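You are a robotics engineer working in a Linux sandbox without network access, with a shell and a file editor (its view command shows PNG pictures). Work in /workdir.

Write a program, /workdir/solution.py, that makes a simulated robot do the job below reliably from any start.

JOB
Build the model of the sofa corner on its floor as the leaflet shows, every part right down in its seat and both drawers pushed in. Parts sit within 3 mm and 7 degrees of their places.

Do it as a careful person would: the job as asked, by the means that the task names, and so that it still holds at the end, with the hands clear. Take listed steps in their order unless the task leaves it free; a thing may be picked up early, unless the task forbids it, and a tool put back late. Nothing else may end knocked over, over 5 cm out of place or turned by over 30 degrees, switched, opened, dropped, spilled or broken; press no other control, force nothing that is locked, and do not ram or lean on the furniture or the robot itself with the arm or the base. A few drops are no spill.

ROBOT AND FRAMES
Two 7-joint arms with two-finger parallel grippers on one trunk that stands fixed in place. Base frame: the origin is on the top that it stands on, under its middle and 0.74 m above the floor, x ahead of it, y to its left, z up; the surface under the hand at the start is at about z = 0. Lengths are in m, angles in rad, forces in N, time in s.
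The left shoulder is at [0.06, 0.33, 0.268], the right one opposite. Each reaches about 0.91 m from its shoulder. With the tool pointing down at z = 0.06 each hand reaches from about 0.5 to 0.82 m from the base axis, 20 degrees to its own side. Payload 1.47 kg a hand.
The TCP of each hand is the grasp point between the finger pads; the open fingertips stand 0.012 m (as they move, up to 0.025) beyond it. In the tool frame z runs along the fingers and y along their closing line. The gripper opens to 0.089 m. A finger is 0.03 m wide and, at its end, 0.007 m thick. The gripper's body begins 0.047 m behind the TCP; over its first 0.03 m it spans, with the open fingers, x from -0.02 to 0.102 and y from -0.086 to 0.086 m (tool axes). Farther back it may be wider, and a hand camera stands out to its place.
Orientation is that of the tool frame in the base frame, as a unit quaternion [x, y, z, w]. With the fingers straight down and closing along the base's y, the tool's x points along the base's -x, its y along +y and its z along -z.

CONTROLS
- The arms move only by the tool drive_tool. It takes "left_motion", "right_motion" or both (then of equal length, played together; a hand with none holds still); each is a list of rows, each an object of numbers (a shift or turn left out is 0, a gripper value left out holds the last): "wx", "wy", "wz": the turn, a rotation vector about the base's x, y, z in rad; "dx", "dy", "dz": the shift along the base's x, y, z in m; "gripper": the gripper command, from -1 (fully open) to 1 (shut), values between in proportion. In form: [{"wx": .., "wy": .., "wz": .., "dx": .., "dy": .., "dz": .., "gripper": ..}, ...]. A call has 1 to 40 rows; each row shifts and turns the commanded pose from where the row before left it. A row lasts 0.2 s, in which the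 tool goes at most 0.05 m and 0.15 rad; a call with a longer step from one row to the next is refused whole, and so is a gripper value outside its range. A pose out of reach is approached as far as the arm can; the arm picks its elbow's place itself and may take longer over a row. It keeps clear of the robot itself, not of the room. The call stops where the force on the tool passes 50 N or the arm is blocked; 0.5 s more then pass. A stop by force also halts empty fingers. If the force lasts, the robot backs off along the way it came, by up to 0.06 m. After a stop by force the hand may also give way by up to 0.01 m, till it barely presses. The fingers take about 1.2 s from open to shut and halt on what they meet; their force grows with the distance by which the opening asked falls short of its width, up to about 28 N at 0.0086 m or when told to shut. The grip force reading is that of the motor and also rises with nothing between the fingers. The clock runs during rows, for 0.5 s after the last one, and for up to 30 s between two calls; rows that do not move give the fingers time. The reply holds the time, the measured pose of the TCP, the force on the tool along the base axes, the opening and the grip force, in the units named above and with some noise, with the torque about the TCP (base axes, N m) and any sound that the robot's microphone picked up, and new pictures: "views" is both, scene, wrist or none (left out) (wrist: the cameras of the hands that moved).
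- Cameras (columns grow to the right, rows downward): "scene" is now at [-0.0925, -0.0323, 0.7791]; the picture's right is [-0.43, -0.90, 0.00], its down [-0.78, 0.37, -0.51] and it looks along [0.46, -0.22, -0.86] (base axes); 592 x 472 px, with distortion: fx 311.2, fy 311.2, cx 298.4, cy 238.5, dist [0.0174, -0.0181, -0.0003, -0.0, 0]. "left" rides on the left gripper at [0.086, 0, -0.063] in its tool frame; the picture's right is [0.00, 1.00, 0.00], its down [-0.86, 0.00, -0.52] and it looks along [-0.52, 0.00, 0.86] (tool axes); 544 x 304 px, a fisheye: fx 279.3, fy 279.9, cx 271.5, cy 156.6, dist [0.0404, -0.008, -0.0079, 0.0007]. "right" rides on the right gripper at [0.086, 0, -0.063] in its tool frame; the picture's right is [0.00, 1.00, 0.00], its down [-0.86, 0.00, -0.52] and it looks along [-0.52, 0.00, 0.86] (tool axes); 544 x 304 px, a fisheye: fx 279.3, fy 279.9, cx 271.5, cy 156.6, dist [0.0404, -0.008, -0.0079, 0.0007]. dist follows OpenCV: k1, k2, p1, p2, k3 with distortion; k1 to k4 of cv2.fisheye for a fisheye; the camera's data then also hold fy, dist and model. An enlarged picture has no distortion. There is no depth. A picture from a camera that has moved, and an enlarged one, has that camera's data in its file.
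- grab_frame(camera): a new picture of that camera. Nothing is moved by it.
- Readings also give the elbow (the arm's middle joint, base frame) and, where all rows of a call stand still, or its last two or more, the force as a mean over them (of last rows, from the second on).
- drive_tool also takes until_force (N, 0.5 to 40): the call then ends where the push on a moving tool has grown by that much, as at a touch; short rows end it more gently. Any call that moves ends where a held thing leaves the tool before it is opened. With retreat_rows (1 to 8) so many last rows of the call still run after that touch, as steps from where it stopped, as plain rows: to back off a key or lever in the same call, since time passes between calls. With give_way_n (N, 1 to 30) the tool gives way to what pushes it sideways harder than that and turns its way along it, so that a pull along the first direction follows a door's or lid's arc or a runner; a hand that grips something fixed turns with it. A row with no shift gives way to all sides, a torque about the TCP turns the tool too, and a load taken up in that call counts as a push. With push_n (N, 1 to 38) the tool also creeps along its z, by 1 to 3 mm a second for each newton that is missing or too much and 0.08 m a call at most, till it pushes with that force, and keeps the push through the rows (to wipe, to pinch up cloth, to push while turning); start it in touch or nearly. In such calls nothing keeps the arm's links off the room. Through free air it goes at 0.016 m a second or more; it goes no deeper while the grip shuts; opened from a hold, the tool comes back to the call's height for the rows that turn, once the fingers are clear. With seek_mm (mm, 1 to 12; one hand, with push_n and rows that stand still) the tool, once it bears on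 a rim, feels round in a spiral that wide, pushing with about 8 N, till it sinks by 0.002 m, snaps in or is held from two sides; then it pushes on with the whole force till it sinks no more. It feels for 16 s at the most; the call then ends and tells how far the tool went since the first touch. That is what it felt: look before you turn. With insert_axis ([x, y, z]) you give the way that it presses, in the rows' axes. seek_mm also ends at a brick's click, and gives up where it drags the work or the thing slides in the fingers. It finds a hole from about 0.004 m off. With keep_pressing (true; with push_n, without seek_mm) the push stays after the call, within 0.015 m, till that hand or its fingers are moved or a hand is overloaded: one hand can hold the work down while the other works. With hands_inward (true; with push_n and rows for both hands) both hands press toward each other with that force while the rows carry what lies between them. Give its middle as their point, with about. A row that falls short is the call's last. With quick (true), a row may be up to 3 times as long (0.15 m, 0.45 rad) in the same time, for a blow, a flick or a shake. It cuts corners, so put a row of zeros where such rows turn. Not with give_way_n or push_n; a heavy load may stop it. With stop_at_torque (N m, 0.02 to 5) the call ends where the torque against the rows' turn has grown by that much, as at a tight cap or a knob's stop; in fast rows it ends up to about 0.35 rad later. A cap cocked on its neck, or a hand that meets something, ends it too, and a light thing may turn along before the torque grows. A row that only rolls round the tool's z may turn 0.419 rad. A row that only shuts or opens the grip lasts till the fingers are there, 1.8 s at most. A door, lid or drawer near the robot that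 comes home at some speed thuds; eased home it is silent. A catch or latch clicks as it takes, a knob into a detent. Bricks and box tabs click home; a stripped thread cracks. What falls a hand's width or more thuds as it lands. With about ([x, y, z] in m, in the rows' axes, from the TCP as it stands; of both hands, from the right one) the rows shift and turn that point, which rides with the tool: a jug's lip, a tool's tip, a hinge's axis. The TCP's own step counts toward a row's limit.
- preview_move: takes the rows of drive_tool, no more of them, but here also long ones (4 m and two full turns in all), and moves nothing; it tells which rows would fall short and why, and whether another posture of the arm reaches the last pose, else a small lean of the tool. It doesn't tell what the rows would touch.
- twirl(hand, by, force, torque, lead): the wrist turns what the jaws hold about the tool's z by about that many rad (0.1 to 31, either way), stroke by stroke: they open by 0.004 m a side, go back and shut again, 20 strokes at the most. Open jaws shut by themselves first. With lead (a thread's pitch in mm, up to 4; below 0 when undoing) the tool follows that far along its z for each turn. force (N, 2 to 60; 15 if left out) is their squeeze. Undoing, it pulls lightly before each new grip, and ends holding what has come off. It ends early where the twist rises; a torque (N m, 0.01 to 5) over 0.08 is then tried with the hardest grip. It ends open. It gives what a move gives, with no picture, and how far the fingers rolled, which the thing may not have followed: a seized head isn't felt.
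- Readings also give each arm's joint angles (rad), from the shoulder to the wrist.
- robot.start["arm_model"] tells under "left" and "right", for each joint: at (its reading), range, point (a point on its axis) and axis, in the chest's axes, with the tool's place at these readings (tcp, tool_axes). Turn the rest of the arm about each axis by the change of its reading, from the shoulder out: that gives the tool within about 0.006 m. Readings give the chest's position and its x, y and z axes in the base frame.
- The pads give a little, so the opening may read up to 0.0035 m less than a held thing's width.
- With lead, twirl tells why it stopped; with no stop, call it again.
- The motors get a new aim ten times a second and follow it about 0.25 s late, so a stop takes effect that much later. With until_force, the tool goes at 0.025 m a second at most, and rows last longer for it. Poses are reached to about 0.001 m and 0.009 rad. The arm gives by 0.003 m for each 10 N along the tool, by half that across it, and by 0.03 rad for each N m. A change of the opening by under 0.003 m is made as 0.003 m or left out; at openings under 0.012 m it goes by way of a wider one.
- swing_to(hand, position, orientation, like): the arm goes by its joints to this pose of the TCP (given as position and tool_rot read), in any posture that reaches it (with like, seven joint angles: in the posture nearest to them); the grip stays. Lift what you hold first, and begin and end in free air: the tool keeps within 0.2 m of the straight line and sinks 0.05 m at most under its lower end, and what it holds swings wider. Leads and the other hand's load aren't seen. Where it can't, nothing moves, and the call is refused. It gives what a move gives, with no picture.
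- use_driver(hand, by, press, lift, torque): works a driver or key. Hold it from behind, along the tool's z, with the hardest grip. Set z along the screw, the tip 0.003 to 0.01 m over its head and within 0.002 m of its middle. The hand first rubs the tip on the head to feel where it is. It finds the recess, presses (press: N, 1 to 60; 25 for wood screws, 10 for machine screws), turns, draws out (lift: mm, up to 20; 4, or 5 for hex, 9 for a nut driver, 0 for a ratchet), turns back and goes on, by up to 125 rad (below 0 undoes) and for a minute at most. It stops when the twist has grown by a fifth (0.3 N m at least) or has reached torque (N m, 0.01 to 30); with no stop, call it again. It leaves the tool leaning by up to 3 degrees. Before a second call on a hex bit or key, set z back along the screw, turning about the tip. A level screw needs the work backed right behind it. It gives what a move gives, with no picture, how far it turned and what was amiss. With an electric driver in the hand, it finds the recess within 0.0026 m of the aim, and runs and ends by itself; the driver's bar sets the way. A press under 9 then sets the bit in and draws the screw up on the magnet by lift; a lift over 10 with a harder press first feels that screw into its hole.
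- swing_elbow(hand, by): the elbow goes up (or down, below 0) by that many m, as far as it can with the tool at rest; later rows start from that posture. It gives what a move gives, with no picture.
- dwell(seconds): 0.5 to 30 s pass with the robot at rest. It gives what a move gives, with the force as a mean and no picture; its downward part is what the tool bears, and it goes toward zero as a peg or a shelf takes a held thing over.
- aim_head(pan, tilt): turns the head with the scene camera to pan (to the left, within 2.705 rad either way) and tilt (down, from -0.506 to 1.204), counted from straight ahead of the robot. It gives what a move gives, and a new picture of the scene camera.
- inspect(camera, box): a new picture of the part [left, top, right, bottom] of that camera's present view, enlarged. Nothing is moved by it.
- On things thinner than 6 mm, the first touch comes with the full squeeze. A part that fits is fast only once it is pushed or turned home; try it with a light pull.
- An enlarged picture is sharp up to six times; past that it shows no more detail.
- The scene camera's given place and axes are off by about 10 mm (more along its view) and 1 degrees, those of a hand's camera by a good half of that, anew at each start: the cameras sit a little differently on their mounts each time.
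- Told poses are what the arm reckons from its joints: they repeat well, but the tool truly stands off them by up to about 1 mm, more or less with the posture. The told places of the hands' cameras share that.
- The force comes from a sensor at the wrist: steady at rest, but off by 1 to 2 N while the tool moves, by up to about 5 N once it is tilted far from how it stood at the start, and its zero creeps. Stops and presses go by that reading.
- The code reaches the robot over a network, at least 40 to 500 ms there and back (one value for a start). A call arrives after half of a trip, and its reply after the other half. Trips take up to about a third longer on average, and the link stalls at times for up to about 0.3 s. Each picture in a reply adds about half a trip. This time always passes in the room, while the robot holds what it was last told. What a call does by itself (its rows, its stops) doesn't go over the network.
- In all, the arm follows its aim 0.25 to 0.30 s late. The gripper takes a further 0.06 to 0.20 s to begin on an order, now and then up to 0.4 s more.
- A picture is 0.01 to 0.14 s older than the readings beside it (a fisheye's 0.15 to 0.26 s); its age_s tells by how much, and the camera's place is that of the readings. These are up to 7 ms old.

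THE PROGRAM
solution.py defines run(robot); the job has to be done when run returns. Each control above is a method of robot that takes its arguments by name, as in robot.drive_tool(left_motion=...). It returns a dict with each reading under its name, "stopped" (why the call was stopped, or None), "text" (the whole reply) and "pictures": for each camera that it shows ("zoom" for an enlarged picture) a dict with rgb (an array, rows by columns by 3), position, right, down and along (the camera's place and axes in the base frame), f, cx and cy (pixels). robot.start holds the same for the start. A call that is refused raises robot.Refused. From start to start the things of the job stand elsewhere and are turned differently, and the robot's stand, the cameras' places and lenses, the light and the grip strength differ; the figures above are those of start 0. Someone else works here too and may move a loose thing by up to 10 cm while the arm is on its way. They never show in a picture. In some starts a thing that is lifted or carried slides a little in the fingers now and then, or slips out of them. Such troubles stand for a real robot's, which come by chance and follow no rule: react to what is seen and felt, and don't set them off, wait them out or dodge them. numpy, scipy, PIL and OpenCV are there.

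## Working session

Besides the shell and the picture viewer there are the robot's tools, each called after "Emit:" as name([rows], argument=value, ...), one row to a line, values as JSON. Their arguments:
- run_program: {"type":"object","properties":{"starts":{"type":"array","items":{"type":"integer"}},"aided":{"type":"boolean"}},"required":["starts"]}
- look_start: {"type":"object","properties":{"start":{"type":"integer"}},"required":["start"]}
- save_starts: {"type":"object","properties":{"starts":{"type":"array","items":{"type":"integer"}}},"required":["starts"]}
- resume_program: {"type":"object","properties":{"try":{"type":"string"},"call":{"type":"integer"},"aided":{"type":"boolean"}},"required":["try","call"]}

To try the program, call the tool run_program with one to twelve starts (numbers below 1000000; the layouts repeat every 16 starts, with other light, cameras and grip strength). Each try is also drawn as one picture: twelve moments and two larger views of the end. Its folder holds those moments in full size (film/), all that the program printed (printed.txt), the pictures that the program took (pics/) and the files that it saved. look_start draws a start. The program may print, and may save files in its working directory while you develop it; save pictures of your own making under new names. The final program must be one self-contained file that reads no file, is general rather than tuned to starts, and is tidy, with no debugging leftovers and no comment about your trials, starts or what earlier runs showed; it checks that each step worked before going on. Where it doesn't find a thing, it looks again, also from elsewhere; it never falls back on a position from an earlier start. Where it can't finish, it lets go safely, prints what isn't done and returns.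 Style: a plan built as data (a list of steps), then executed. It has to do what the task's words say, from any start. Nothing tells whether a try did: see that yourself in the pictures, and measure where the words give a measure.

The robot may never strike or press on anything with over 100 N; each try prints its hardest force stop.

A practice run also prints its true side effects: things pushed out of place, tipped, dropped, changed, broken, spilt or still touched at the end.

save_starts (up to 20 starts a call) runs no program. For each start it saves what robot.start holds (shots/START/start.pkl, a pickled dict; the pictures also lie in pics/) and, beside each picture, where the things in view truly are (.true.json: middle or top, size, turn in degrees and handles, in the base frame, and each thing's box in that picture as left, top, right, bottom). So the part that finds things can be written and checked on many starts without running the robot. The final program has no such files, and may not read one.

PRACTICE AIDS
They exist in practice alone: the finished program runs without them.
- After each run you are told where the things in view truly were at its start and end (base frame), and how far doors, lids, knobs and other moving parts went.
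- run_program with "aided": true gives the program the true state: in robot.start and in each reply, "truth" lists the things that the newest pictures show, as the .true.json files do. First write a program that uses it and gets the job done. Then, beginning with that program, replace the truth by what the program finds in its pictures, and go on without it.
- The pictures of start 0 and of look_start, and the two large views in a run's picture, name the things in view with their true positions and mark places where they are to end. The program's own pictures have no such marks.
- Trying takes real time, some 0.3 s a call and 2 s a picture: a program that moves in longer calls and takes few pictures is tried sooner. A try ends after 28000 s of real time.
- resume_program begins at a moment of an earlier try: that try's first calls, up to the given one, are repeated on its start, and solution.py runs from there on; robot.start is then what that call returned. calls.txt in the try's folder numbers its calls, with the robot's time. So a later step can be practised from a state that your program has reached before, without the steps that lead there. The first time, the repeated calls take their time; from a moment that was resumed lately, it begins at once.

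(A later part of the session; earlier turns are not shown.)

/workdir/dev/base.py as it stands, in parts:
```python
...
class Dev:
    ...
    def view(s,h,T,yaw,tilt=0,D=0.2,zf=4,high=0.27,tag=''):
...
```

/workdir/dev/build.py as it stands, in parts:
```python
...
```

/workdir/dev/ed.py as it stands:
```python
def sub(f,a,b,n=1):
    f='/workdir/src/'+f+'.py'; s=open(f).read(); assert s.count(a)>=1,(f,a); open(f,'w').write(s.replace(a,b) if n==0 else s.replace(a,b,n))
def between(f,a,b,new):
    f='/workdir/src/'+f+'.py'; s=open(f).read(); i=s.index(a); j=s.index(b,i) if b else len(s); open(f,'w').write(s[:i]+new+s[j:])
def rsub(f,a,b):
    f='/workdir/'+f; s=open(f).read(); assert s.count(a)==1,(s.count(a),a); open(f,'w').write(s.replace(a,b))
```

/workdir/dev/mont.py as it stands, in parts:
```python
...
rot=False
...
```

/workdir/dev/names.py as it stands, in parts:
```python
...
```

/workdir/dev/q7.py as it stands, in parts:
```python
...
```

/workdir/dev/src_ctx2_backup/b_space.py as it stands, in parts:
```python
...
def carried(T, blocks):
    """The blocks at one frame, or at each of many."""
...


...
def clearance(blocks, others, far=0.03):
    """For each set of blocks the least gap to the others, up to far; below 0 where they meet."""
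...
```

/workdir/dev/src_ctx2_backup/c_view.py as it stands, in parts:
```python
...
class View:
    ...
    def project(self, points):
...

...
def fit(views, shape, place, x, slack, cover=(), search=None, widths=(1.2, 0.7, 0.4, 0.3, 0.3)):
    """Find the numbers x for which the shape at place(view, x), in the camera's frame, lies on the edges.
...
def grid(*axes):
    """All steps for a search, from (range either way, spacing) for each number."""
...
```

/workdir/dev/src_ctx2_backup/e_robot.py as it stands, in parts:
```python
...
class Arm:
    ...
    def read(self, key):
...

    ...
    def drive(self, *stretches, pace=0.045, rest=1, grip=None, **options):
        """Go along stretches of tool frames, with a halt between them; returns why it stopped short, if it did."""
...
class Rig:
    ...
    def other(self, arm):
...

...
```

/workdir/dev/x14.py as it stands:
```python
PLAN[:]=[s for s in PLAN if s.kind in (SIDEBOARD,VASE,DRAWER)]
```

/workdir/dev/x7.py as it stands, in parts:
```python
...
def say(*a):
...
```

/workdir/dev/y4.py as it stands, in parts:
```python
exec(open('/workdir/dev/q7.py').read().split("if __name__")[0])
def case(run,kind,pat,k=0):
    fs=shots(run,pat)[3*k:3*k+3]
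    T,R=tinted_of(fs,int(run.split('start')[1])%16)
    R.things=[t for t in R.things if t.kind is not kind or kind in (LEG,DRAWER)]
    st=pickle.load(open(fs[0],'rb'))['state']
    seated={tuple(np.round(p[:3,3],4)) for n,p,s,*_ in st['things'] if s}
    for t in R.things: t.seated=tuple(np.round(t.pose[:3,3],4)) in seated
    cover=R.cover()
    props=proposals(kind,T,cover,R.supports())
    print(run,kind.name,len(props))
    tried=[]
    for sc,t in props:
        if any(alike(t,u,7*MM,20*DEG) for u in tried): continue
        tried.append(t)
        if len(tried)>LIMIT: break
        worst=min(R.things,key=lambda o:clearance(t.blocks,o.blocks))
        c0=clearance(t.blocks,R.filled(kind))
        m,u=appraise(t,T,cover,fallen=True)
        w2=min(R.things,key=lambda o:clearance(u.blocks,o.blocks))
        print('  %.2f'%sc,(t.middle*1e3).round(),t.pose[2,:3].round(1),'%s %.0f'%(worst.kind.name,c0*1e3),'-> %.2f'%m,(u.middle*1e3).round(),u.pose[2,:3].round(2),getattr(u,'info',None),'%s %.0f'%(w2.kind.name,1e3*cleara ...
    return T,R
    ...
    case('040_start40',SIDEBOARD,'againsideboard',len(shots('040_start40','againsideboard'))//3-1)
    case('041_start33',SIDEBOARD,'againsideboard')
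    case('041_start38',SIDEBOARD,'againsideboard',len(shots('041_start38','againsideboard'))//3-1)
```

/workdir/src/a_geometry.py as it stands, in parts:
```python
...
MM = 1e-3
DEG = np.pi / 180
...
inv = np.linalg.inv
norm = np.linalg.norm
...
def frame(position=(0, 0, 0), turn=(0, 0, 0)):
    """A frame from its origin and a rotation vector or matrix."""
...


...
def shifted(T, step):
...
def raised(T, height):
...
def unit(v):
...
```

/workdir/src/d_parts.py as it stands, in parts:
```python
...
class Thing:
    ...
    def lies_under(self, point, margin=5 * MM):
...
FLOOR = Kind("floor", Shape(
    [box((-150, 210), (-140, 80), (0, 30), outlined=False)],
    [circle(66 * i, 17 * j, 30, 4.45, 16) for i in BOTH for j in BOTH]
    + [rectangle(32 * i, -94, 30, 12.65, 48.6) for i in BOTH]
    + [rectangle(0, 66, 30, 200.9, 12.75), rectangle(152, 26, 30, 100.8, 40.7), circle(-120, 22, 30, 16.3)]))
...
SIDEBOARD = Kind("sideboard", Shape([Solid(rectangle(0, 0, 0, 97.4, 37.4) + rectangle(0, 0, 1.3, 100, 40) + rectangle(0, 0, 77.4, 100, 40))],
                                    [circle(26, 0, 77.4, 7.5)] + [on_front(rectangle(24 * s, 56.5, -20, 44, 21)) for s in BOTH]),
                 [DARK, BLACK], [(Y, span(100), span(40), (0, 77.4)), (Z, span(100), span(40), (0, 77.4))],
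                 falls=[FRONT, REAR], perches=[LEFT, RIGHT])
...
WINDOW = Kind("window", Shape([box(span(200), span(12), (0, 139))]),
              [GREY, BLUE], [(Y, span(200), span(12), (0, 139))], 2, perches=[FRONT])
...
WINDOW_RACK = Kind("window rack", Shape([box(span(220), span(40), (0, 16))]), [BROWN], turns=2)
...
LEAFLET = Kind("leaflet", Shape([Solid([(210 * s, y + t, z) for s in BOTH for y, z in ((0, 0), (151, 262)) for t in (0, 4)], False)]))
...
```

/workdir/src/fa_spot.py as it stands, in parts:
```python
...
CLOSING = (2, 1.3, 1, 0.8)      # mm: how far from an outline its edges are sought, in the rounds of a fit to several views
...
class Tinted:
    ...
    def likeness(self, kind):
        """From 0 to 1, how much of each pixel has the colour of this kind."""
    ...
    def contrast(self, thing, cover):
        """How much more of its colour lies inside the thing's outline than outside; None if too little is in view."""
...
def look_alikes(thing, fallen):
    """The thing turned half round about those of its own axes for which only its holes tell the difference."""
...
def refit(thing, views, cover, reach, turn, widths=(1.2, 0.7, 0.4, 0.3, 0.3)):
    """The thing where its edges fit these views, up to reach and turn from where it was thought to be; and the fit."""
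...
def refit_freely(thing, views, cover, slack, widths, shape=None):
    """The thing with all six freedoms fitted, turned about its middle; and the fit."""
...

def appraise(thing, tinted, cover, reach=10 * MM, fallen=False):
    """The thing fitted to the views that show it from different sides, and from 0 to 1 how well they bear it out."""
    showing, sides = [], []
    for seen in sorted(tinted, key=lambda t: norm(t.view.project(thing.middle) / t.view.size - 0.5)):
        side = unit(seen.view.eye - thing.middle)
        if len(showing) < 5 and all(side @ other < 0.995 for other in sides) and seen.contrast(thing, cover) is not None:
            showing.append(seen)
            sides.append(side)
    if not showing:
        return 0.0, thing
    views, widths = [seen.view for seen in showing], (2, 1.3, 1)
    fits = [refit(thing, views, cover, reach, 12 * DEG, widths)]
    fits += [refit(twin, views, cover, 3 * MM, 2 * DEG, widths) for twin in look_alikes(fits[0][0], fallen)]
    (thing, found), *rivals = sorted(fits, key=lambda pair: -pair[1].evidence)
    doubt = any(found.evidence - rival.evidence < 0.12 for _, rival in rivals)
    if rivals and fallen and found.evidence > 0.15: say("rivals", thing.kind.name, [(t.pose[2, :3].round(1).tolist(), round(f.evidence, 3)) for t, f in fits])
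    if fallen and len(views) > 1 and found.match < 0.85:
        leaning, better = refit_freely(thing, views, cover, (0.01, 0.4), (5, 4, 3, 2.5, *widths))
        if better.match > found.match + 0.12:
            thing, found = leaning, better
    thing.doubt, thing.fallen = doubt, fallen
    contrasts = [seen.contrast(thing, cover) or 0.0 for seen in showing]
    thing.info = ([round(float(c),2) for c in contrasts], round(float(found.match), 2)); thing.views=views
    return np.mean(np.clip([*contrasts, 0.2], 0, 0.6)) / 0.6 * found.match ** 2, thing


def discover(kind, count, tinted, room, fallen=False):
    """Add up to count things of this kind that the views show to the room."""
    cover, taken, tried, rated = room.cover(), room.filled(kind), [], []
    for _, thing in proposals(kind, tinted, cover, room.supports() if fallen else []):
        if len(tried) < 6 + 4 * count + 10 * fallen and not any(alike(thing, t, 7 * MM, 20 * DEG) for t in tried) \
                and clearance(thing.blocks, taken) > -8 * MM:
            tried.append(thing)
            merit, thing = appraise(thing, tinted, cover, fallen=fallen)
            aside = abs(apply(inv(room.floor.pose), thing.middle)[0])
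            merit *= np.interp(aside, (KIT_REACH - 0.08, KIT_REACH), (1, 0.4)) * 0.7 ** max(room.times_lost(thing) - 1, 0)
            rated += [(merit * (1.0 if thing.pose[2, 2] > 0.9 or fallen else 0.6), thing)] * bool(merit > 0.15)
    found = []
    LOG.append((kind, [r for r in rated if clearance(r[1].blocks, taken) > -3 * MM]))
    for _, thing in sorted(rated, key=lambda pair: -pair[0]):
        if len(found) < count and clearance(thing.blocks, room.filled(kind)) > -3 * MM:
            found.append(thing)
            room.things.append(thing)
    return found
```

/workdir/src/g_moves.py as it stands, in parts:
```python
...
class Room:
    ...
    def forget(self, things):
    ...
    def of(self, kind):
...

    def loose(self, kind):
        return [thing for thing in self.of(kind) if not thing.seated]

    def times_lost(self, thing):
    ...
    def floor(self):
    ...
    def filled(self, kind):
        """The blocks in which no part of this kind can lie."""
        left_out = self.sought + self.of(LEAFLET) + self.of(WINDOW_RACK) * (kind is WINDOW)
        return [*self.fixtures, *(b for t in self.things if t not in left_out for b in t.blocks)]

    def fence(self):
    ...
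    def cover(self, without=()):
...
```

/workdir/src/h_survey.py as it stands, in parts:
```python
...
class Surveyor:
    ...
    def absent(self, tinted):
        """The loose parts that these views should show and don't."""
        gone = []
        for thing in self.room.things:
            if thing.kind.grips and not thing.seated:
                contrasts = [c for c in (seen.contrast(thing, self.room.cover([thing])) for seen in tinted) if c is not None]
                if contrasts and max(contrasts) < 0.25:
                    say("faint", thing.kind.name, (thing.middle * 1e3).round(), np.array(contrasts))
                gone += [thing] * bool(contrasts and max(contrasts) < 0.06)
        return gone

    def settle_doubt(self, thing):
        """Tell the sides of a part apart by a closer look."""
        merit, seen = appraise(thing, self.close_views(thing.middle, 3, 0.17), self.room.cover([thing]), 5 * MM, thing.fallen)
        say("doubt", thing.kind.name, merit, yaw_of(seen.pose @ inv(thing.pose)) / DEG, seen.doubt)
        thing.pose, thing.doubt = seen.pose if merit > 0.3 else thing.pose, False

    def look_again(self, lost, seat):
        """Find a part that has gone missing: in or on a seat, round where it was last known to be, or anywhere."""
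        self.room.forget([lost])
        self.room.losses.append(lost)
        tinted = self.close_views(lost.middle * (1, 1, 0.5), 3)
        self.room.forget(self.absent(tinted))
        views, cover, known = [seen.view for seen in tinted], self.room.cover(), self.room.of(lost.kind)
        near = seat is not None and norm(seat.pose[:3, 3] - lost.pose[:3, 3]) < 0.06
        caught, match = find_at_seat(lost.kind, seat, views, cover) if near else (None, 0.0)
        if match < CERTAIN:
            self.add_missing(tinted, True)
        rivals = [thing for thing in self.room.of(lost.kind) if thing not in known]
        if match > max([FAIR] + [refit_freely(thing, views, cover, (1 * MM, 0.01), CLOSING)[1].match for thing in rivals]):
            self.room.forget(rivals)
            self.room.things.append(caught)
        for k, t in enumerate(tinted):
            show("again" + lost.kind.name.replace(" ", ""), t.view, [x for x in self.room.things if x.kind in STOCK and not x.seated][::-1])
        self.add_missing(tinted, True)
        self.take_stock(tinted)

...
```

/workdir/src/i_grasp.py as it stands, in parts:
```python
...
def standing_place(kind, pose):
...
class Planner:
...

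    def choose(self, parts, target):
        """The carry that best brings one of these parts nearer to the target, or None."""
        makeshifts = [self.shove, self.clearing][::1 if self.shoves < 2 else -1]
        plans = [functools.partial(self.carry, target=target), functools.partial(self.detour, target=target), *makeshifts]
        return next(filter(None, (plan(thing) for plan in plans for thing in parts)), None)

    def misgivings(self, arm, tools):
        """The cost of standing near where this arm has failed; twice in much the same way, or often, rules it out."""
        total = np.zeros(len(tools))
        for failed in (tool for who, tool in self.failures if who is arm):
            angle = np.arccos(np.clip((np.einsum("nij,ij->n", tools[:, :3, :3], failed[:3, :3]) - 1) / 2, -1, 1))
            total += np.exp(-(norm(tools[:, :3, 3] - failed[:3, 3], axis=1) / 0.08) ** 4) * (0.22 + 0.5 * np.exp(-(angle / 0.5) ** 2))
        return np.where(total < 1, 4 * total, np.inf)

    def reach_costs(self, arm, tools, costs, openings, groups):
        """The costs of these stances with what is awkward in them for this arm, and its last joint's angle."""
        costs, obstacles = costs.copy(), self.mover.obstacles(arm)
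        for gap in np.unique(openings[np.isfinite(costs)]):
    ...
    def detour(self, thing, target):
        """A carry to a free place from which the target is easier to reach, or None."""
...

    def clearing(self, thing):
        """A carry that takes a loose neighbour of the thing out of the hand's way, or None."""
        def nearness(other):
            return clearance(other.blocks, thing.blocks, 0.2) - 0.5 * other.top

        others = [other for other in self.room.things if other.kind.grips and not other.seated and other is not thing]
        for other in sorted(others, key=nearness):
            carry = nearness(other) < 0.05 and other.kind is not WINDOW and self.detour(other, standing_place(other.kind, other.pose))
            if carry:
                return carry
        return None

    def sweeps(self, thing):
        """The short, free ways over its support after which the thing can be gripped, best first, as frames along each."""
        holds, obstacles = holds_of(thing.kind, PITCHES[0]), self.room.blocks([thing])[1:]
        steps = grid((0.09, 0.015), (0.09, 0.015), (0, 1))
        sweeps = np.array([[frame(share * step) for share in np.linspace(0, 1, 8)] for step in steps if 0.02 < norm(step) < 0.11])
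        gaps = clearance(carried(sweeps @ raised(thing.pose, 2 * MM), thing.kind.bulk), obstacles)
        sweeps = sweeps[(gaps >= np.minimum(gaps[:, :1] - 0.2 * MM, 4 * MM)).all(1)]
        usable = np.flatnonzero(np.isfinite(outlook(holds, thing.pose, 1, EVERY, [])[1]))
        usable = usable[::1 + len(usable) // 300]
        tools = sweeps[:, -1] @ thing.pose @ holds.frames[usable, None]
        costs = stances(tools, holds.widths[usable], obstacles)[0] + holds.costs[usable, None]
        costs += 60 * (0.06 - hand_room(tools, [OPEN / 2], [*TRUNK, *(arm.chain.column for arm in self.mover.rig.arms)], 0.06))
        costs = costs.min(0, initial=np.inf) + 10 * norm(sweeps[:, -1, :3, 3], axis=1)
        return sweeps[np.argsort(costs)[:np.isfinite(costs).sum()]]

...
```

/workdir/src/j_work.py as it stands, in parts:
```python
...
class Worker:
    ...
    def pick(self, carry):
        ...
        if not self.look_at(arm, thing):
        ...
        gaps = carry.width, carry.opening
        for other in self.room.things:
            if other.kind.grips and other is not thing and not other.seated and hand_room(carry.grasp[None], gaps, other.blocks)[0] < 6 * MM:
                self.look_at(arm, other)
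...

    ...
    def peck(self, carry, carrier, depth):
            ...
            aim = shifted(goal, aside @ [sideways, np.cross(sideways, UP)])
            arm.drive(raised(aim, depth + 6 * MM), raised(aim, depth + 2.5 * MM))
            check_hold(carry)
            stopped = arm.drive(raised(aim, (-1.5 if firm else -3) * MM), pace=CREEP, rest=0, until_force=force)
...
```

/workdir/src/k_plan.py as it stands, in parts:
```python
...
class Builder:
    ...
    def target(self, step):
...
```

```bash
cd /workdir; R=runs/042_start40; sed -n '/^seat R sideboard from \[ 100/,$p' $R/log.txt | cut -c1-200 | head -50; rm -f pics/m.png; python dev/mont.py pics/m.png 3 0.6 $R/s058_grip_sideboard.jpg $R/s059_seat_sideboard.jpg $R/s060_seat_sideboard.jpg $R/s061_after_sideboard.jpg $R/s062_againsideboard_vase.jpg $R/s063_againsideboard_vase.jpg
```

```text
seat R sideboard from [ 100. -570.   50.] w40 t-45/45 m9/9 h[-32, 0, 62] so62 to [ 365.68 -372.     20.  ] [0. 0. 1.]
look sideboard [ 0.05 -1.18  0.  ] -0.29 0.99 1.00
grip 40.00 40.00 [-0.38  0.11  0.27 -1.98  0.49 -0.5 ] 0.14 0.97 0.85
held sideboard [-0.02 -0.11  0.03 -0.33 -1.21  2.51] 0.95
floor [-0.04  0.09 -0.1   0.08  0.13 -0.45] [0.2  0.25 0.5 ] 0.97 0.08
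held sideboard [-0.01 -0.05  0.03 -0.17 -0.8   0.67] 0.94
floor [-0.14 -0.15 -0.28  0.11  0.39 -0.33] [0.2  0.25 0.49] 0.97 0.09
insert False short -7.74 off [-4.12 -5.27 -7.74  7.71 -1.82 -6.62] [ 1.4 -1.  -1.4]
floor [ 0.12 -0.08 -0.23  0.12  0.33 -0.74] [0.19 0.23 0.46] 0.90 0.13
after [ 0.49  0.11  0.12 -0.78  2.21  0.86] 0.25 1.00
TROUBLE the sideboard is not clearly seen in its seat
== sideboard t 1231.90 916
faint drawer [ 337. -368.   51.] [-0.02  0.06  0.11]
at seat sideboard [ -0.05  -0.62   1.03  -0.07   2.85 -14.41] 0.23 0.80
caught [   0.9     0.33    7.98 -108.54  -36.64   22.88] 0.42
== sideboard t 1462.90 1054
floor pose [ 339.92 -219.96    0.  ] -90.09
```

View /workdir/pics/m.png

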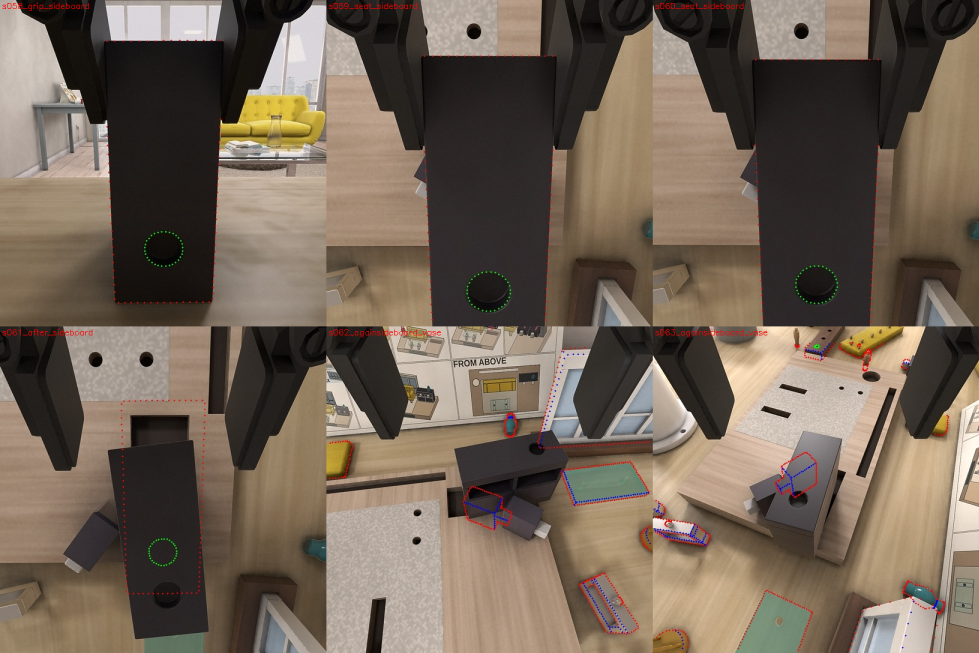

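```bash
cd /workdir; cat > /tmp/t.py <<'EOF'
exec(open('/workdir/dev/y4.py').read().split("if __name__")[0])
LIMIT=8
T,R=case('042_start40',SIDEBOARD,'againsideboard',1)
for t in R.things:
    if t.kind.grips and not t.seated and norm(t.middle-np.array([.365,-.372,.06]))<0.2:
        m,u=appraise(t,T,R.cover([t]),3*MM); print(t.kind.name,t.middle*1e3,round(m,2),getattr(u,'info',None))
T,R=case('041_start33',SIDEBOARD,'againsideboard')
ims=[]
for t in T: ims.append(t.view.rgb[::-1,::-1,::-1]); 
for t in T: ims.append(cv2.resize((np.repeat(t.likeness(SIDEBOARD)[::-1,::-1,None],3,2)*255).astype(np.uint8),ims[0].shape[1::-1]))
cv2.imwrite('pics/m.png',cv2.resize(np.vstack([np.hstack(ims[:3]),np.hstack(ims[3:])]),None,fx=0.7,fy=0.7,interpolation=cv2.INTER_AREA))
EOF
rm -f pics/m.png; python /tmp/t.py; grep -n "def lies_under" -A8 src/d_parts.py; sed -n 1,94p src/d_parts.py
```

```text
69:    def lies_under(self, point, margin=5 * MM):
70-        shape, local = self.kind.shape, apply(inv(self.pose), point)
71-        return (np.abs(local - shape.middle) < (shape.high - shape.low) / 2 + margin)[:2].all()
72-
73-    @property
74-    def coloured(self):
75-        """For each solid, the corners of what shows the part's colour."""
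76-        clouds = [apply(self.pose, solid.corners) for solid in self.kind.shape.solids]
77-        return [c[c[:, 2] > c[:, 2].max() - 1 * MM] for c in clouds] if self.kind.mirrors else clouds


# ---------------------------------------------------------------------------
# The kit (mm). Each part has its origin in the middle of its underside,
# x to the right and y to the back as it stands in the model.
# ---------------------------------------------------------------------------

X, Y, Z = range(3)
ROUND = 0

# Colours as they differ from the table's: log red/green, log green/blue, log brightness.
BEECH, YELLOW, BRASS = (0.08, 0.10, -0.15), (0.03, 0.80, 0.0), (0.11, 0.44, -0.2)
GREY, BLUE, DARK, BLACK = (-0.07, -0.14, 0.1), (-0.2, -0.3, 0.1), (-0.05, -0.22, -0.9), (0.0, -0.07, -1.3)
GREEN, TEAL, BROWN = (-0.32, -0.06, 0.0), (-0.45, -0.16, -0.6), (0.11, -0.05, -0.55)


@dataclass(eq=False)
class Kind:
    name: str
    shape: Shape
    colours: tuple = ()
    grips: tuple = ()       # (closing axis, x, y and z range of what the pads can bear on)
    turns: int = 1          # in how many ways it can be turned on the spot and look the same
    falls: tuple = ()       # the sides that it readily comes to lie on
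    perches: tuple = ()     # other sides that it can stand on
    mirrors: bool = False   # its sides mirror the table, so only upper faces show its colour
    seated_shape: Shape = None      # what shows of it in its seat, if not all

    def __post_init__(self):
        self.seated_shape = self.seated_shape or self.shape
        self.blocks = np.array([block(*np.c_[s.corners.min(0), s.corners.max(0)] / MM) for s in self.shape.solids])
        self.bulk = block(*np.c_[self.shape.low, self.shape.high] / MM)[None]
        self.rests = [np.eye(4)] + [self.lying_on(side) for side in (*self.falls, *self.perches)]

    def lying_on(self, side):
        """Its pose on the table, with that side down and its middle over the origin."""
        planes = ConvexHull(self.shape.corners).equations
        nearness = planes[:, :3] @ side / -(planes[:, :3] @ self.shape.middle + planes[:, 3])
        down = unit(planes[nearness > nearness.max() * (1 - 1e-6), :3].mean(0))
        T = frame(turn=Rotation.align_vectors([-UP], [down])[0].as_matrix())
        return shifted(T, -np.r_[apply(T, self.shape.middle)[:2], apply(T, self.shape.corners)[:, 2].min()])


@dataclass(eq=False)
class Thing:
    kind: Kind
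    pose: np.ndarray
    seated: bool = False
    doubt: bool = False     # its sides were not clearly told apart
    fallen: bool = False    # it may have come to lie on any of them

    @property
    def middle(self):
        return apply(self.pose, self.kind.shape.middle)

    @property
    def corners(self):
        return apply(self.pose, self.kind.shape.corners)

    @property
    def blocks(self):
        return carried(self.pose, self.kind.blocks)

    @property
    def top(self):
        """The height of its upper face, pins left out."""
        return apply(self.pose, self.kind.shape.solids[0].corners)[:, 2].max()

    def lies_under(self, point, margin=5 * MM):
        shape, local = self.kind.shape, apply(inv(self.pose), point)
        return (np.abs(local - shape.middle) < (shape.high - shape.low) / 2 + margin)[:2].all()

    @property
    def coloured(self):
        """For each solid, the corners of what shows the part's colour."""
        clouds = [apply(self.pose, solid.corners) for solid in self.kind.shape.solids]
        return [c[c[:, 2] > c[:, 2].max() - 1 * MM] for c in clouds] if self.kind.mirrors else clouds


def cushion(name, size, axes, holes, **more):
    flat = [span(length - 6, middle) for length, middle in zip(size, (0, 0, size[2] / 2))]
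    whole = [span(size[0]), span(size[1]), (0, size[2])]
    grips = [(axis, *flat[:axis], whole[axis], *flat[axis + 1:]) for axis in axes]
    return Kind(name, Shape([box(*whole, rounded=4)], holes), [YELLOW], grips, **more)


def pin(x, y, foot, top, radius=3.0):
    return turned([(foot, radius), (top - 2, radius), (top, radius - 1.3)], x, y, 16)


def sockets(*places):
    return [circle(x, y, 0, 3.4, 12)[::-1] for x, y in places]

Traceback (most recent call last):
  File "/tmp/t.py", line 1, in <module>
    exec(open('/workdir/dev/y4.py').read().split("if __name__")[0])
    ~~~~^^^^^^^^^^^^^^^^^^^^^^^^^^^^^^^^^^^^^^^^^^^^^^^^^^^^^^^^^^^
  File "<string>", line 1
    exec(open('/workdir/dev/q7.py').read().split("
                                                 ^
SyntaxError: unterminated string literal (detected at line 1)
```

View /workdir/pics/m.png

```text
The path /workdir/pics/m.png does not exist. Please provide a valid path.
```

```bash
cd /workdir; sed -i "1s/.*/exec(open('\/workdir\/dev\/y4.py').read().rsplit('if __name__',1)[0])/" /tmp/t.py; rm -f pics/m.png; python /tmp/t.py
```

```text
042_start40 sideboard 27
  0.54 [ 366. -394.   69.] [0. 0. 1.] drawer -20 -> 0.48 [ 365. -393.   69.] [0. 0. 1.] ([0.14, 0.64, 0.4], 0.93) drawer -17
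  0.50 [ 345. -394.   80.] [1. 0. 0.] drawer -27 -> 0.04 [ 339. -388.   80.] [1. 0. 0.] ([0.36, 0.1, 0.2], 0.34) drawer -29
  0.48 [ 376. -414.   50.] [1. 0. 0.] floor -30 -> 0.08 [ 364. -409.   50.] [-1.  0. -0.] ([0.43, 0.24, 0.24], 0.43) floor -30
  0.47 [ 343. -432.   39.] [0. 0. 1.] floor -30 -> 0.04 [ 350. -435.   39.] [ 0.  0. -1.] ([0.45, 0.1, 0.21], 0.3) floor -30
  0.47 [ 357. -397.   69.] [0. 0. 1.] drawer -29 -> 0.48 [ 365. -393.   69.] [0. 0. 1.] ([0.14, 0.64, 0.4], 0.93) drawer -17
  0.46 [ 386. -417.   50.] [0. 1. 0.] drawer -5 -> 0.04 [ 387. -414.   50.] [-0.  1. -0.] ([0.47, -0.02, 0.08], 0.34) drawer -5
  0.45 [ 396. -416.   39.] [0. 0. 1.] floor -30 -> 0.07 [ 399. -415.   39.] [-0.  0. -1.] ([0.57, -0.09, 0.07], 0.44) floor -30
  0.44 [ 347. -430.   50.] [0. 1. 0.] drawer -14 -> 0.04 [ 343. -434.   50.] [-0.  1. -0.] ([0.45, 0.16, 0.05], 0.32) drawer -9
table top [ 379.91 -538.03    4.25] 0.43 ([0.71, 0.87], 0.74)
trestle [ 235.19 -469.32   25.  ] 0.58 ([0.52, 0.49, 0.56], 0.89)
drawer [ 337.13 -367.72   51.4 ] 0.01 ([-0.04, 0.05, 0.14], 0.3)
vase [ 509.49 -428.98    8.86] 0.71 ([0.75, 0.78, 0.79], 0.92)
041_start33 sideboard 31
  0.62 [ 349. -371.   69.] [0. 0. 1.] floor -0 -> 0.21 [ 355. -371.   66.] [ 0.1   0.2  -0.97] ([0.71, 0.48, 0.3], 0.57) floor -10
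  0.55 [ 373. -383.   39.] [0. 0. 1.] floor -30 -> 0.27 [ 372. -383.   39.] [ 0.  0. -1.] ([0.69], 0.64) floor -30
  0.55 [ 371. -367.   39.] [0. 0. 1.] floor -30 -> 0.23 [ 370. -367.   39.] [ 0.  0. -1.] ([0.4], 0.67) floor -30
  0.50 [ 371. -359.   80.] [1. 0. 0.] floor 0 -> 0.08 [ 369. -353.   80.] [-1.  0. -0.] ([0.55, 0.07, 0.19], 0.43) floor 0
  0.48 [ 367. -363.   50.] [0. 1. 0.] floor -0 -> 0.05 [ 375. -365.   50.] [0. 1. 0.] ([-0.03, 0.17, 0.48], 0.39) floor -0
  0.48 [ 350. -371.   69.] [0. 0. 1.] floor -0 -> 0.19 [ 354. -371.   66.] [ 0.1   0.16 -0.98] ([0.7, 0.46, 0.3], 0.54) floor -10
  0.47 [ 366. -368.   50.] [0. 1. 0.] floor -0 -> 0.06 [ 357. -367.   50.] [0. 1. 0.] ([0.21, 0.33, 0.43], 0.36) floor -0
  0.47 [ 353. -361.   50.] [1. 0. 0.] floor -30 -> 0.17 [ 352. -362.   50.] [-1. -0.  0.] ([0.59], 0.51) floor -30
```

View /workdir/pics/m.png

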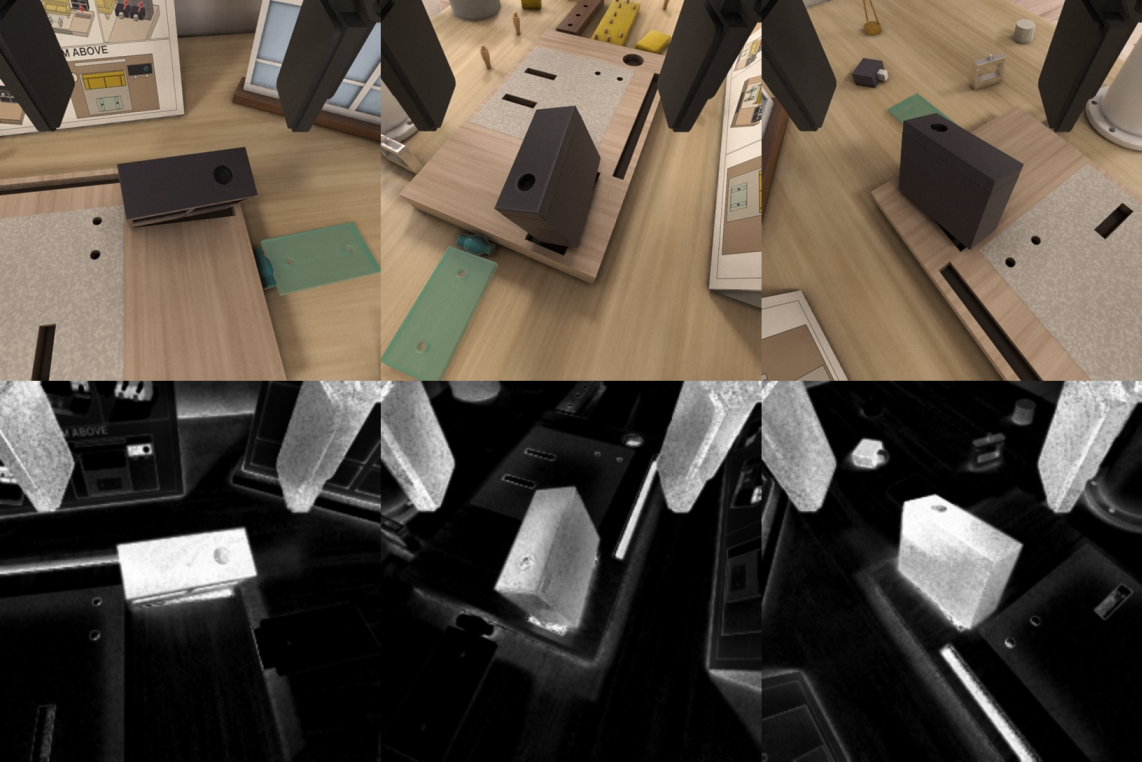

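```bash
cd /workdir; cat > /tmp/e.py <<'EOF'
exec(open('/workdir/dev/ed.py').read())
between('fa_spot','def appraise(','def discover(','''def best_of(fits):
    """Of a thing and its look-alikes, each with its fit, the one that fits best; in doubt if another does nearly as well."""
    (thing, found), *rivals = sorted(fits, key=lambda pair: -pair[1].evidence)
    thing.doubt = any(found.evidence - rival.evidence < 0.12 for _, rival in rivals)
    return thing, found


def refit_leaning(thing, views, cover):
    """The thing fitted from leans to all sides; and the fit."""
    about = frame(thing.middle)
    leans = [about @ frame(turn=(x, y, 0)) @ inv(about) @ thing.pose for x, y in grid((0.3, 0.3), (0.3, 0.3))]
    fits = [refit_freely(Thing(thing.kind, pose), views, cover, (0.01, 0.4), (5, 4, 3, 2.5, 2, 1.3)) for pose in leans]
    best = max(fits, key=lambda pair: pair[1].evidence)[0]
    return best_of([refit_freely(twin, views, cover, (3 * MM, 0.1), CLOSING[:3]) for twin in (best, *look_alikes(best, True))])


def appraise(thing, tinted, cover, reach=10 * MM, fallen=False, leaning=False):
    """The thing fitted to the views that show it from different sides, and from 0 to 1 how well they bear it out."""
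    showing, sides = [], []
    for seen in sorted(tinted, key=lambda t: norm(t.view.project(thing.middle) / t.view.size - 0.5)):
        side = unit(seen.view.eye - thing.middle)
        if len(showing) < 5 and all(side @ other < 0.995 for other in sides) and seen.contrast(thing, cover) is not None:
            showing.append(seen)
            sides.append(side)
    if not showing:
        return 0.0, thing
    views = [seen.view for seen in showing]
    first = refit(thing, views, cover, reach, 12 * DEG, CLOSING[:3])
    thing, found = best_of([first, *(refit(twin, views, cover, 3 * MM, 2 * DEG, CLOSING[:3]) for twin in look_alikes(first[0], fallen))])
    if leaning and len(views) > 1 and found.match < 0.85:
        leant, better = refit_leaning(thing, views, cover)
        if better.match > found.match + 0.12:
            thing, found = leant, better
    thing.fallen = fallen
    contrasts = [seen.contrast(thing, cover) or 0.0 for seen in showing]
    thing.info = ([round(float(c),2) for c in contrasts], round(float(found.match), 2)); thing.views=views
    return np.mean(np.clip([*contrasts, 0.2], 0, 0.6)) / 0.6 * found.match ** 2, thing


''')
sub('fa_spot','merit, thing = appraise(thing, tinted, cover, fallen=fallen)','merit, thing = appraise(thing, tinted, cover, fallen=fallen, leaning=fallen and len(tried) <= 4 * count + 2)')
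sub('h_survey','self.room.cover([thing]), 5 * MM, thing.fallen)','self.room.cover([thing]), 5 * MM, thing.fallen, thing.fallen)')
sub('g_moves','''        """The blocks in which no part of this kind can lie."""
        left_out = self.sought + self.of(LEAFLET) + self.of(WINDOW_RACK) * (kind is WINDOW)
        return [*self.fixtures, *(b for t in self.things if t not in left_out for b in t.blocks)]
''','''        """The blocks in which no part of this kind can lie. The floor counts up to the bottom of its seats."""
        left_out = self.sought + self.of(LEAFLET) + self.of(FLOOR) + self.of(WINDOW_RACK) * (kind is WINDOW)
        sunk = Thing(FLOOR, raised(self.floor.pose, -10 * MM))
        return [*self.fixtures, *(b for t in [*self.things, sunk] if t not in left_out for b in t.blocks)]
''')
EOF
python /tmp/e.py; cat dev/chk.py | head -12; sed -i 's/m,u=appraise(t,T,cover,fallen=True)/t0=time.time(); m,u=appraise(t,T,cover,fallen=True,leaning=True); print("%.1fs"%(time.time()-t0),end="")/' dev/y4.py; python /tmp/t.py;
```

```text
# compare survey2.pkl rooms with truth
exec(open('/workdir/dev/data.py').read())
KINDS={k.name:k for k in list(globals().values()) if isinstance(k,Kind)}
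def latest(n,name='survey2.pkl'): return sorted(glob.glob(f'/workdir/runs/*_start{n}/{name}'))[-1]
def truth(n):
    if n!=9: return dataset(n)['things']
    things=[]
    for f in glob.glob(f'/workdir/shots/{n}/pics/*.true.json'):
        for t in json.load(open(f))['things']:
            if t['name'] in NAMES and not any(x.kind is NAMES[t['name']] and norm(x.pose[:2,3]-t['centre'][:2])<0.008 for x in things):
                th=Thing(NAMES[t['name']],upright(*t['centre'][:2],max(0,t['foot_top_z'][0]),t['yaw']*DEG)); th.tilt=t['tilt']; things.append(th)
    return things
042_start40 sideboard 27
0.6s  0.54 [ 366. -394.   69.] [0. 0. 1.] drawer -20 -> 0.48 [ 365. -393.   69.] [0. 0. 1.] ([0.14, 0.64, 0.4], 0.93) drawer -17
2.5s  0.50 [ 345. -394.   80.] [1. 0. 0.] drawer -27 -> 0.04 [ 339. -388.   80.] [1. 0. 0.] ([0.36, 0.1, 0.2], 0.34) drawer -29
2.3s  0.48 [ 376. -414.   50.] [1. 0. 0.] floor -20 -> 0.08 [ 364. -409.   50.] [-1.  0. -0.] ([0.43, 0.24, 0.24], 0.43) floor -20
2.3s  0.47 [ 343. -432.   39.] [0. 0. 1.] floor -20 -> 0.04 [ 350. -435.   39.] [ 0.  0. -1.] ([0.45, 0.1, 0.21], 0.3) floor -20
0.6s  0.47 [ 357. -397.   69.] [0. 0. 1.] drawer -29 -> 0.48 [ 365. -393.   69.] [0. 0. 1.] ([0.14, 0.64, 0.4], 0.93) drawer -17
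2.4s  0.46 [ 386. -417.   50.] [0. 1. 0.] drawer -5 -> 0.04 [ 387. -414.   50.] [-0.  1. -0.] ([0.47, -0.02, 0.08], 0.34) drawer -5
2.2s  0.45 [ 396. -416.   39.] [0. 0. 1.] floor -20 -> 0.07 [ 399. -415.   39.] [-0.  0. -1.] ([0.57, -0.09, 0.07], 0.44) floor -20
2.5s  0.44 [ 347. -430.   50.] [0. 1. 0.] drawer -14 -> 0.04 [ 343. -434.   50.] [-0.  1. -0.] ([0.45, 0.16, 0.05], 0.32) drawer -9
table top [ 379.91 -538.03    4.25] 0.43 ([0.71, 0.87], 0.74)
trestle [ 235.19 -469.32   25.  ] 0.58 ([0.52, 0.49, 0.56], 0.89)
drawer [ 337.13 -367.72   51.4 ] 0.01 ([-0.04, 0.05, 0.14], 0.3)
vase [ 509.49 -428.98    8.86] 0.71 ([0.75, 0.78, 0.79], 0.92)
041_start33 sideboard 31
2.3s  0.62 [ 349. -371.   69.] [0. 0. 1.] floor 10 -> 0.62 [ 358. -370.   68.] [-0.1   0.36  0.93] ([0.62, 0.61, 0.38], 0.91) floor -1
0.2s  0.55 [ 373. -383.   39.] [0. 0. 1.] floor -20 -> 0.27 [ 372. -383.   39.] [ 0.  0. -1.] ([0.69], 0.64) floor -20
0.2s  0.55 [ 371. -367.   39.] [0. 0. 1.] floor -20 -> 0.23 [ 370. -367.   39.] [ 0.  0. -1.] ([0.4], 0.67) floor -20
2.3s  0.50 [ 371. -359.   80.] [1. 0. 0.] floor 10 -> 0.08 [ 369. -353.   80.] [-1.  0. -0.] ([0.55, 0.07, 0.19], 0.43) floor 10
2.4s  0.48 [ 367. -363.   50.] [0. 1. 0.] floor 10 -> 0.05 [ 375. -365.   50.] [0. 1. 0.] ([-0.03, 0.17, 0.48], 0.39) floor 10
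2.3s  0.48 [ 350. -371.   69.] [0. 0. 1.] floor 10 -> 0.62 [ 358. -370.   68.] [-0.1   0.36  0.93] ([0.62, 0.61, 0.38], 0.91) floor -1
2.4s  0.47 [ 366. -368.   50.] [0. 1. 0.] floor 10 -> 0.06 [ 357. -367.   50.] [0. 1. 0.] ([0.21, 0.33, 0.43], 0.36) floor 10
0.2s  0.47 [ 353. -361.   50.] [1. 0. 0.] floor -20 -> 0.17 [ 352. -362.   50.] [-1. -0.  0.] ([0.59], 0.51) floor -20
```

```bash
cd /workdir; cat > /tmp/e.py <<'EOF'
exec(open('/workdir/dev/ed.py').read())
sub('h_survey','''        self.room.forget(self.absent(tinted))
        views, cover, known''','''        self.room.forget(self.absent(tinted) + self.knocked(lost, tinted))
        views, cover, known''')
sub('h_survey','''    def settle_doubt(self, thing):''','''    def knocked(self, lost, tinted):
        """The loose parts near a lost one whose outlines aren't where they were."""
        gone = []
        for thing in self.room.loose():
            if clearance(thing.blocks, lost.blocks, 0.1) < 0.06:
                found = refit(thing, [seen.view for seen in tinted], self.room.cover([thing]), 3 * MM, 2 * DEG, CLOSING[:3])[1]
                say("neighbour", thing.kind.name, found.match, found.seen)
                gone += [thing] * bool(found.seen > 0.5 and found.match < 0.5)
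        return gone

    def settle_doubt(self, thing):''')
sub('h_survey','''        for thing in self.room.things:
            if thing.kind.grips and not thing.seated:
                contrasts = [c for c in (seen.contrast(thing, self.room.cover([thing])) for seen in tinted) if c is not None]
                if contrasts and max(contrasts) < 0.25:
                    say("faint", thing.kind.name, (thing.middle * 1e3).round(), np.array(contrasts))
                gone += [thing] * bool(contrasts and max(contrasts) < 0.06)
''','''        for thing in self.room.loose():
            contrasts = [c for c in (seen.contrast(thing, self.room.cover([thing])) for seen in tinted) if c is not None]
            if contrasts and max(contrasts) < 0.25:
                say("faint", thing.kind.name, (thing.middle * 1e3).round(), np.array(contrasts))
            gone += [thing] * bool(contrasts and max(contrasts) < 0.06)
''')
sub('g_moves','''    def loose(self, kind):
        return [thing for thing in self.of(kind) if not thing.seated]
''','''    def loose(self, kind=None):
        """The parts of the model, or those of one kind, that are not in their seats."""
        return [thing for thing in self.things if thing.kind.grips and not thing.seated and kind in (None, thing.kind)]
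''')
sub('j_work','''        for other in self.room.things:
            if other.kind.grips and other is not thing and not other.seated and hand_room''','''        for other in self.room.loose():
            if other is not thing and hand_room''')
sub('j_work','''            arm.drive(raised(aim, depth + 6 * MM), raised(aim, depth + 2.5 * MM))
''','''            arm.drive(raised(aim, depth + 6 * MM), raised(aim, depth + 2.5 * MM), pace=0.005, until_force=force)
''')
between('i_grasp','    def choose(','    def misgivings(','''    def choose(self, parts, target):
        """The carry that best brings one of these parts nearer to the target, or None.

        A part that lies on the model goes first, and what lies in the way at the target is taken away before.
        """
        model = Thing(parts[0].kind, target.pose)
        strays = sorted((thing for thing in self.room.loose() if self.room.floor.lies_under(thing.middle)),
                        key=lambda thing: norm(thing.middle - model.middle))
        parts = [thing for thing in strays if thing in parts][:1] or parts
        way_in = np.vstack([carried(shifted(pose, -share * target.entry), model.kind.blocks) for pose in [target.pose] for share in (0, 1, 2)])
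        in_the_way = [thing for thing in strays if thing not in parts and clearance(thing.blocks, way_in) < 3 * MM]
        makeshifts = [(self.shove, parts), (self.clearing, parts)][::1 if self.shoves < 2 else -1]
        plans = [(self.removal, in_the_way), (self.shove, in_the_way), (functools.partial(self.carry, target=target), parts),
                 (functools.partial(self.detour, target=target), parts), (self.removal, [t for t in strays if t not in parts]), *makeshifts]
        return next(filter(None, (plan(thing) for plan, things in plans for thing in things)), None)

''')
sub('i_grasp','''carried(shifted(pose, -share * target.entry), model.kind.blocks) for pose in [target.pose] for share in (0, 1, 2)''','''carried(shifted(target.pose, -share * target.entry), model.kind.blocks) for share in (0, 1, 2)''')
between('i_grasp','    def clearing(','    def sweeps(','''    def removal(self, thing):
        """A carry that takes the thing to a free place, or None."""
        return self.detour(thing, standing_place(thing.kind, thing.pose))

    def clearing(self, thing):
        """A carry that takes a loose neighbour of the thing out of the hand's way, or None."""
        def nearness(other):
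            return clearance(other.blocks, thing.blocks, 0.2) - 0.5 * other.top

        others = [other for other in self.room.loose() if other is not thing and other.kind is not WINDOW and nearness(other) < 0.05]
        return next(filter(None, map(self.removal, sorted(others, key=nearness))), None)

''')
EOF
python /tmp/e.py; grep -n "^def clearance" -A32 src/b_space.py; sed -n 120,200p src/g_moves.py
```

```text
42:def clearance(blocks, others, far=0.03):
43-    """For each set of blocks the least gap to the others, up to far; below 0 where they meet."""
44-    flat = blocks.reshape(-1, 5, 3)
45-    gaps = np.full(len(flat), far)
46-    extent = np.abs(flat[:, 1:4]).sum(1) + flat[:, 4, :1] + far
47-    low, high = (flat[:, 0] - extent).T.copy(), (flat[:, 0] + extent).T.copy()
48-    for other in others:
49-        size = np.abs(other[1:4]).sum(0) + other[4, 0]
50-        near = np.flatnonzero((low < (other[0] + size)[:, None]).all(0) & (high > (other[0] - size)[:, None]).all(0))
51-        if not len(near):
52-            continue
53-        a = flat[near]
54-        here = a[:, 0]
55-        for _ in range(4):
56-            there = nearest(other, here)
57-            here = nearest(a, there)
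58-        sides = np.concatenate([a[:, 1:4], np.broadcast_to(other[1:4], (len(a), 3, 3))], 1)
59-        axes = unit(np.concatenate([sides, (here - there)[:, None]], 1).round(7))
60-        apart = np.abs(dot(axes, (a[:, 0] - other[0])[:, None])) - np.abs(axes @ sides.transpose(0, 2, 1)).sum(2)
61-        apart = np.where(dot(axes, axes) > 0.5, apart, -far).max(1)
62-        gaps[near] = np.minimum(gaps[near], apart - a[:, 4, 0] - other[4, 0])
63-    return gaps.reshape(blocks.shape[:-2]).min(-1)
64-
65-
66-# ---------------------------------------------------------------------------
67-# The hand and the arm
68-# ---------------------------------------------------------------------------
69-
70-OPEN = 0.0888
71-DOWN = frame(turn=(0, np.pi, 0))
72-
73-
74-def fingertip(gap):
        return np.minimum(links, 0.1 * (arm.chain.leeway(flat) - 0.03)).reshape(q.shape[:-1])

    def routes(self, arm, start, q, goal, gap=OPEN, load=None):
        """The open paths to a tool frame with their last postures. load is a thing and its pose in the tool frame."""
        obstacles = self.obstacles(arm, load[:1] if load else ())
        paths = ways(arm.chain.foot, start, goal)
        aside = np.minimum(*(norm(paths[..., :2, 3] - end[:2, 3], axis=2) for end in (start, goal)))
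        need = np.full(aside.shape, 1 * MM)
        need[:, ACROSS] = np.minimum(3 * MM + 0.3 * aside[:, ACROSS], 12 * MM)
        room = clearance(carried(paths, hand_blocks(gap)), obstacles) - need
        room[:, :6] -= np.minimum(room[:, :1] - 1 * MM, 0)
        if load:
            cargo = carried(paths[:, 6:] @ load[1], load[0].kind.bulk)
            room[:, 6:] = np.minimum(room[:, 6:], clearance(cargo, obstacles) - need[:, 6:])
        paths = paths[room.min(1) >= 0]
        if not len(paths):
            return []
        postures, miss = arm.chain.follow(paths, q)
        room = self.arm_room(arm, postures, obstacles)
        good = (miss < 1 * MM) & (room[:, -1] >= 0) & (room.min(1) >= np.minimum(room[:, 0] - 2 * MM, 0))
        return list(zip(paths[good], postures[good, -1]))

    def go(self, arm, goal, gap=OPEN, load=None):
        """Bring the tool to a frame; False if there is no way."""
        self.park(self.rig.other(arm))
        for path, _ in self.routes(arm, arm.aim, arm.q, goal, gap, load)[:6]:
            if arm.can_follow(path[1:]):
                stopped = arm.drive(path[UPWARD], path[ACROSS], path[DOWNWARD], rest=2, pace=0.03 if load else 0.045,
                                    grip=None if load else gap)
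                if stopped:
                    raise Trouble(f"the {arm.name} arm was stopped: {stopped}")
                return True
        return False

    def rise(self, arm):
        """Bring the empty hand up to where it can swing."""
        high = arm.chain.forward(arm.chain.above(arm.aim))[0][0]
        climb = high[2, 3] - arm.aim[2, 3]
        if climb < 0.02:
            return
        if norm((arm.aim[:3, 3] - arm.chain.foot)[:2]) > 0.3 and arm.can_follow([raised(arm.aim, climb)]):
            arm.drive(raised(arm.aim, climb), rest=0)
        elif not self.go(arm, high, arm.gap):
            arm.drive(raised(shifted(arm.aim, -0.06 * arm.aim[:3, 2]), 0.08), rest=0)

    def approaches(self, arm, goal, gap):
        """The routes to a tool frame from the poised posture above it."""
        above = arm.chain.above(goal)
        return self.routes(arm, arm.chain.forward(above)[0][0], above, goal, gap)

    def visit(self, arm, goal, gap=OPEN):
        """Bring the empty hand to a tool frame from a fresh posture above it; False if there is no way."""
        if not self.approaches(arm, goal, gap):
            return False
        self.park(self.rig.other(arm))
        self.rise(arm)
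        arm.swing(arm.chain.above(goal))
        return self.go(arm, goal, gap)

    def line(self, arm, start, q, goal):
        """The posture at the end of a straight move, or None if the arm can't make it."""
        path = np.array(paced([start, goal], 0.02))
        postures, miss = arm.chain.follow(path[None], q)
        return postures[0, -1] if miss[0] < 1 * MM and self.arm_room(arm, postures, self.obstacles(arm)).min() >= 0 else None

    def park(self, arm):
        if not arm.parked:
            self.rise(arm)
            arm.swing(arm.parking)
            arm.parked = True

    def park_both(self):
        """Park first the arm that has less far to go."""
        for arm in sorted(self.rig.arms, key=lambda a: abs(a.q[0] - a.parking[0])):
            self.park(arm)

    @property
    def working_arms(self):
        return [arm for arm in self.rig.arms if arm.table_tint is not None]
```

```bash
cd /workdir; python dev/build.py dev/x7.py dev/x14.py; python dev/names.py
```

```text
2715 lines
undefined {'STATE'}
unused ['run']
```

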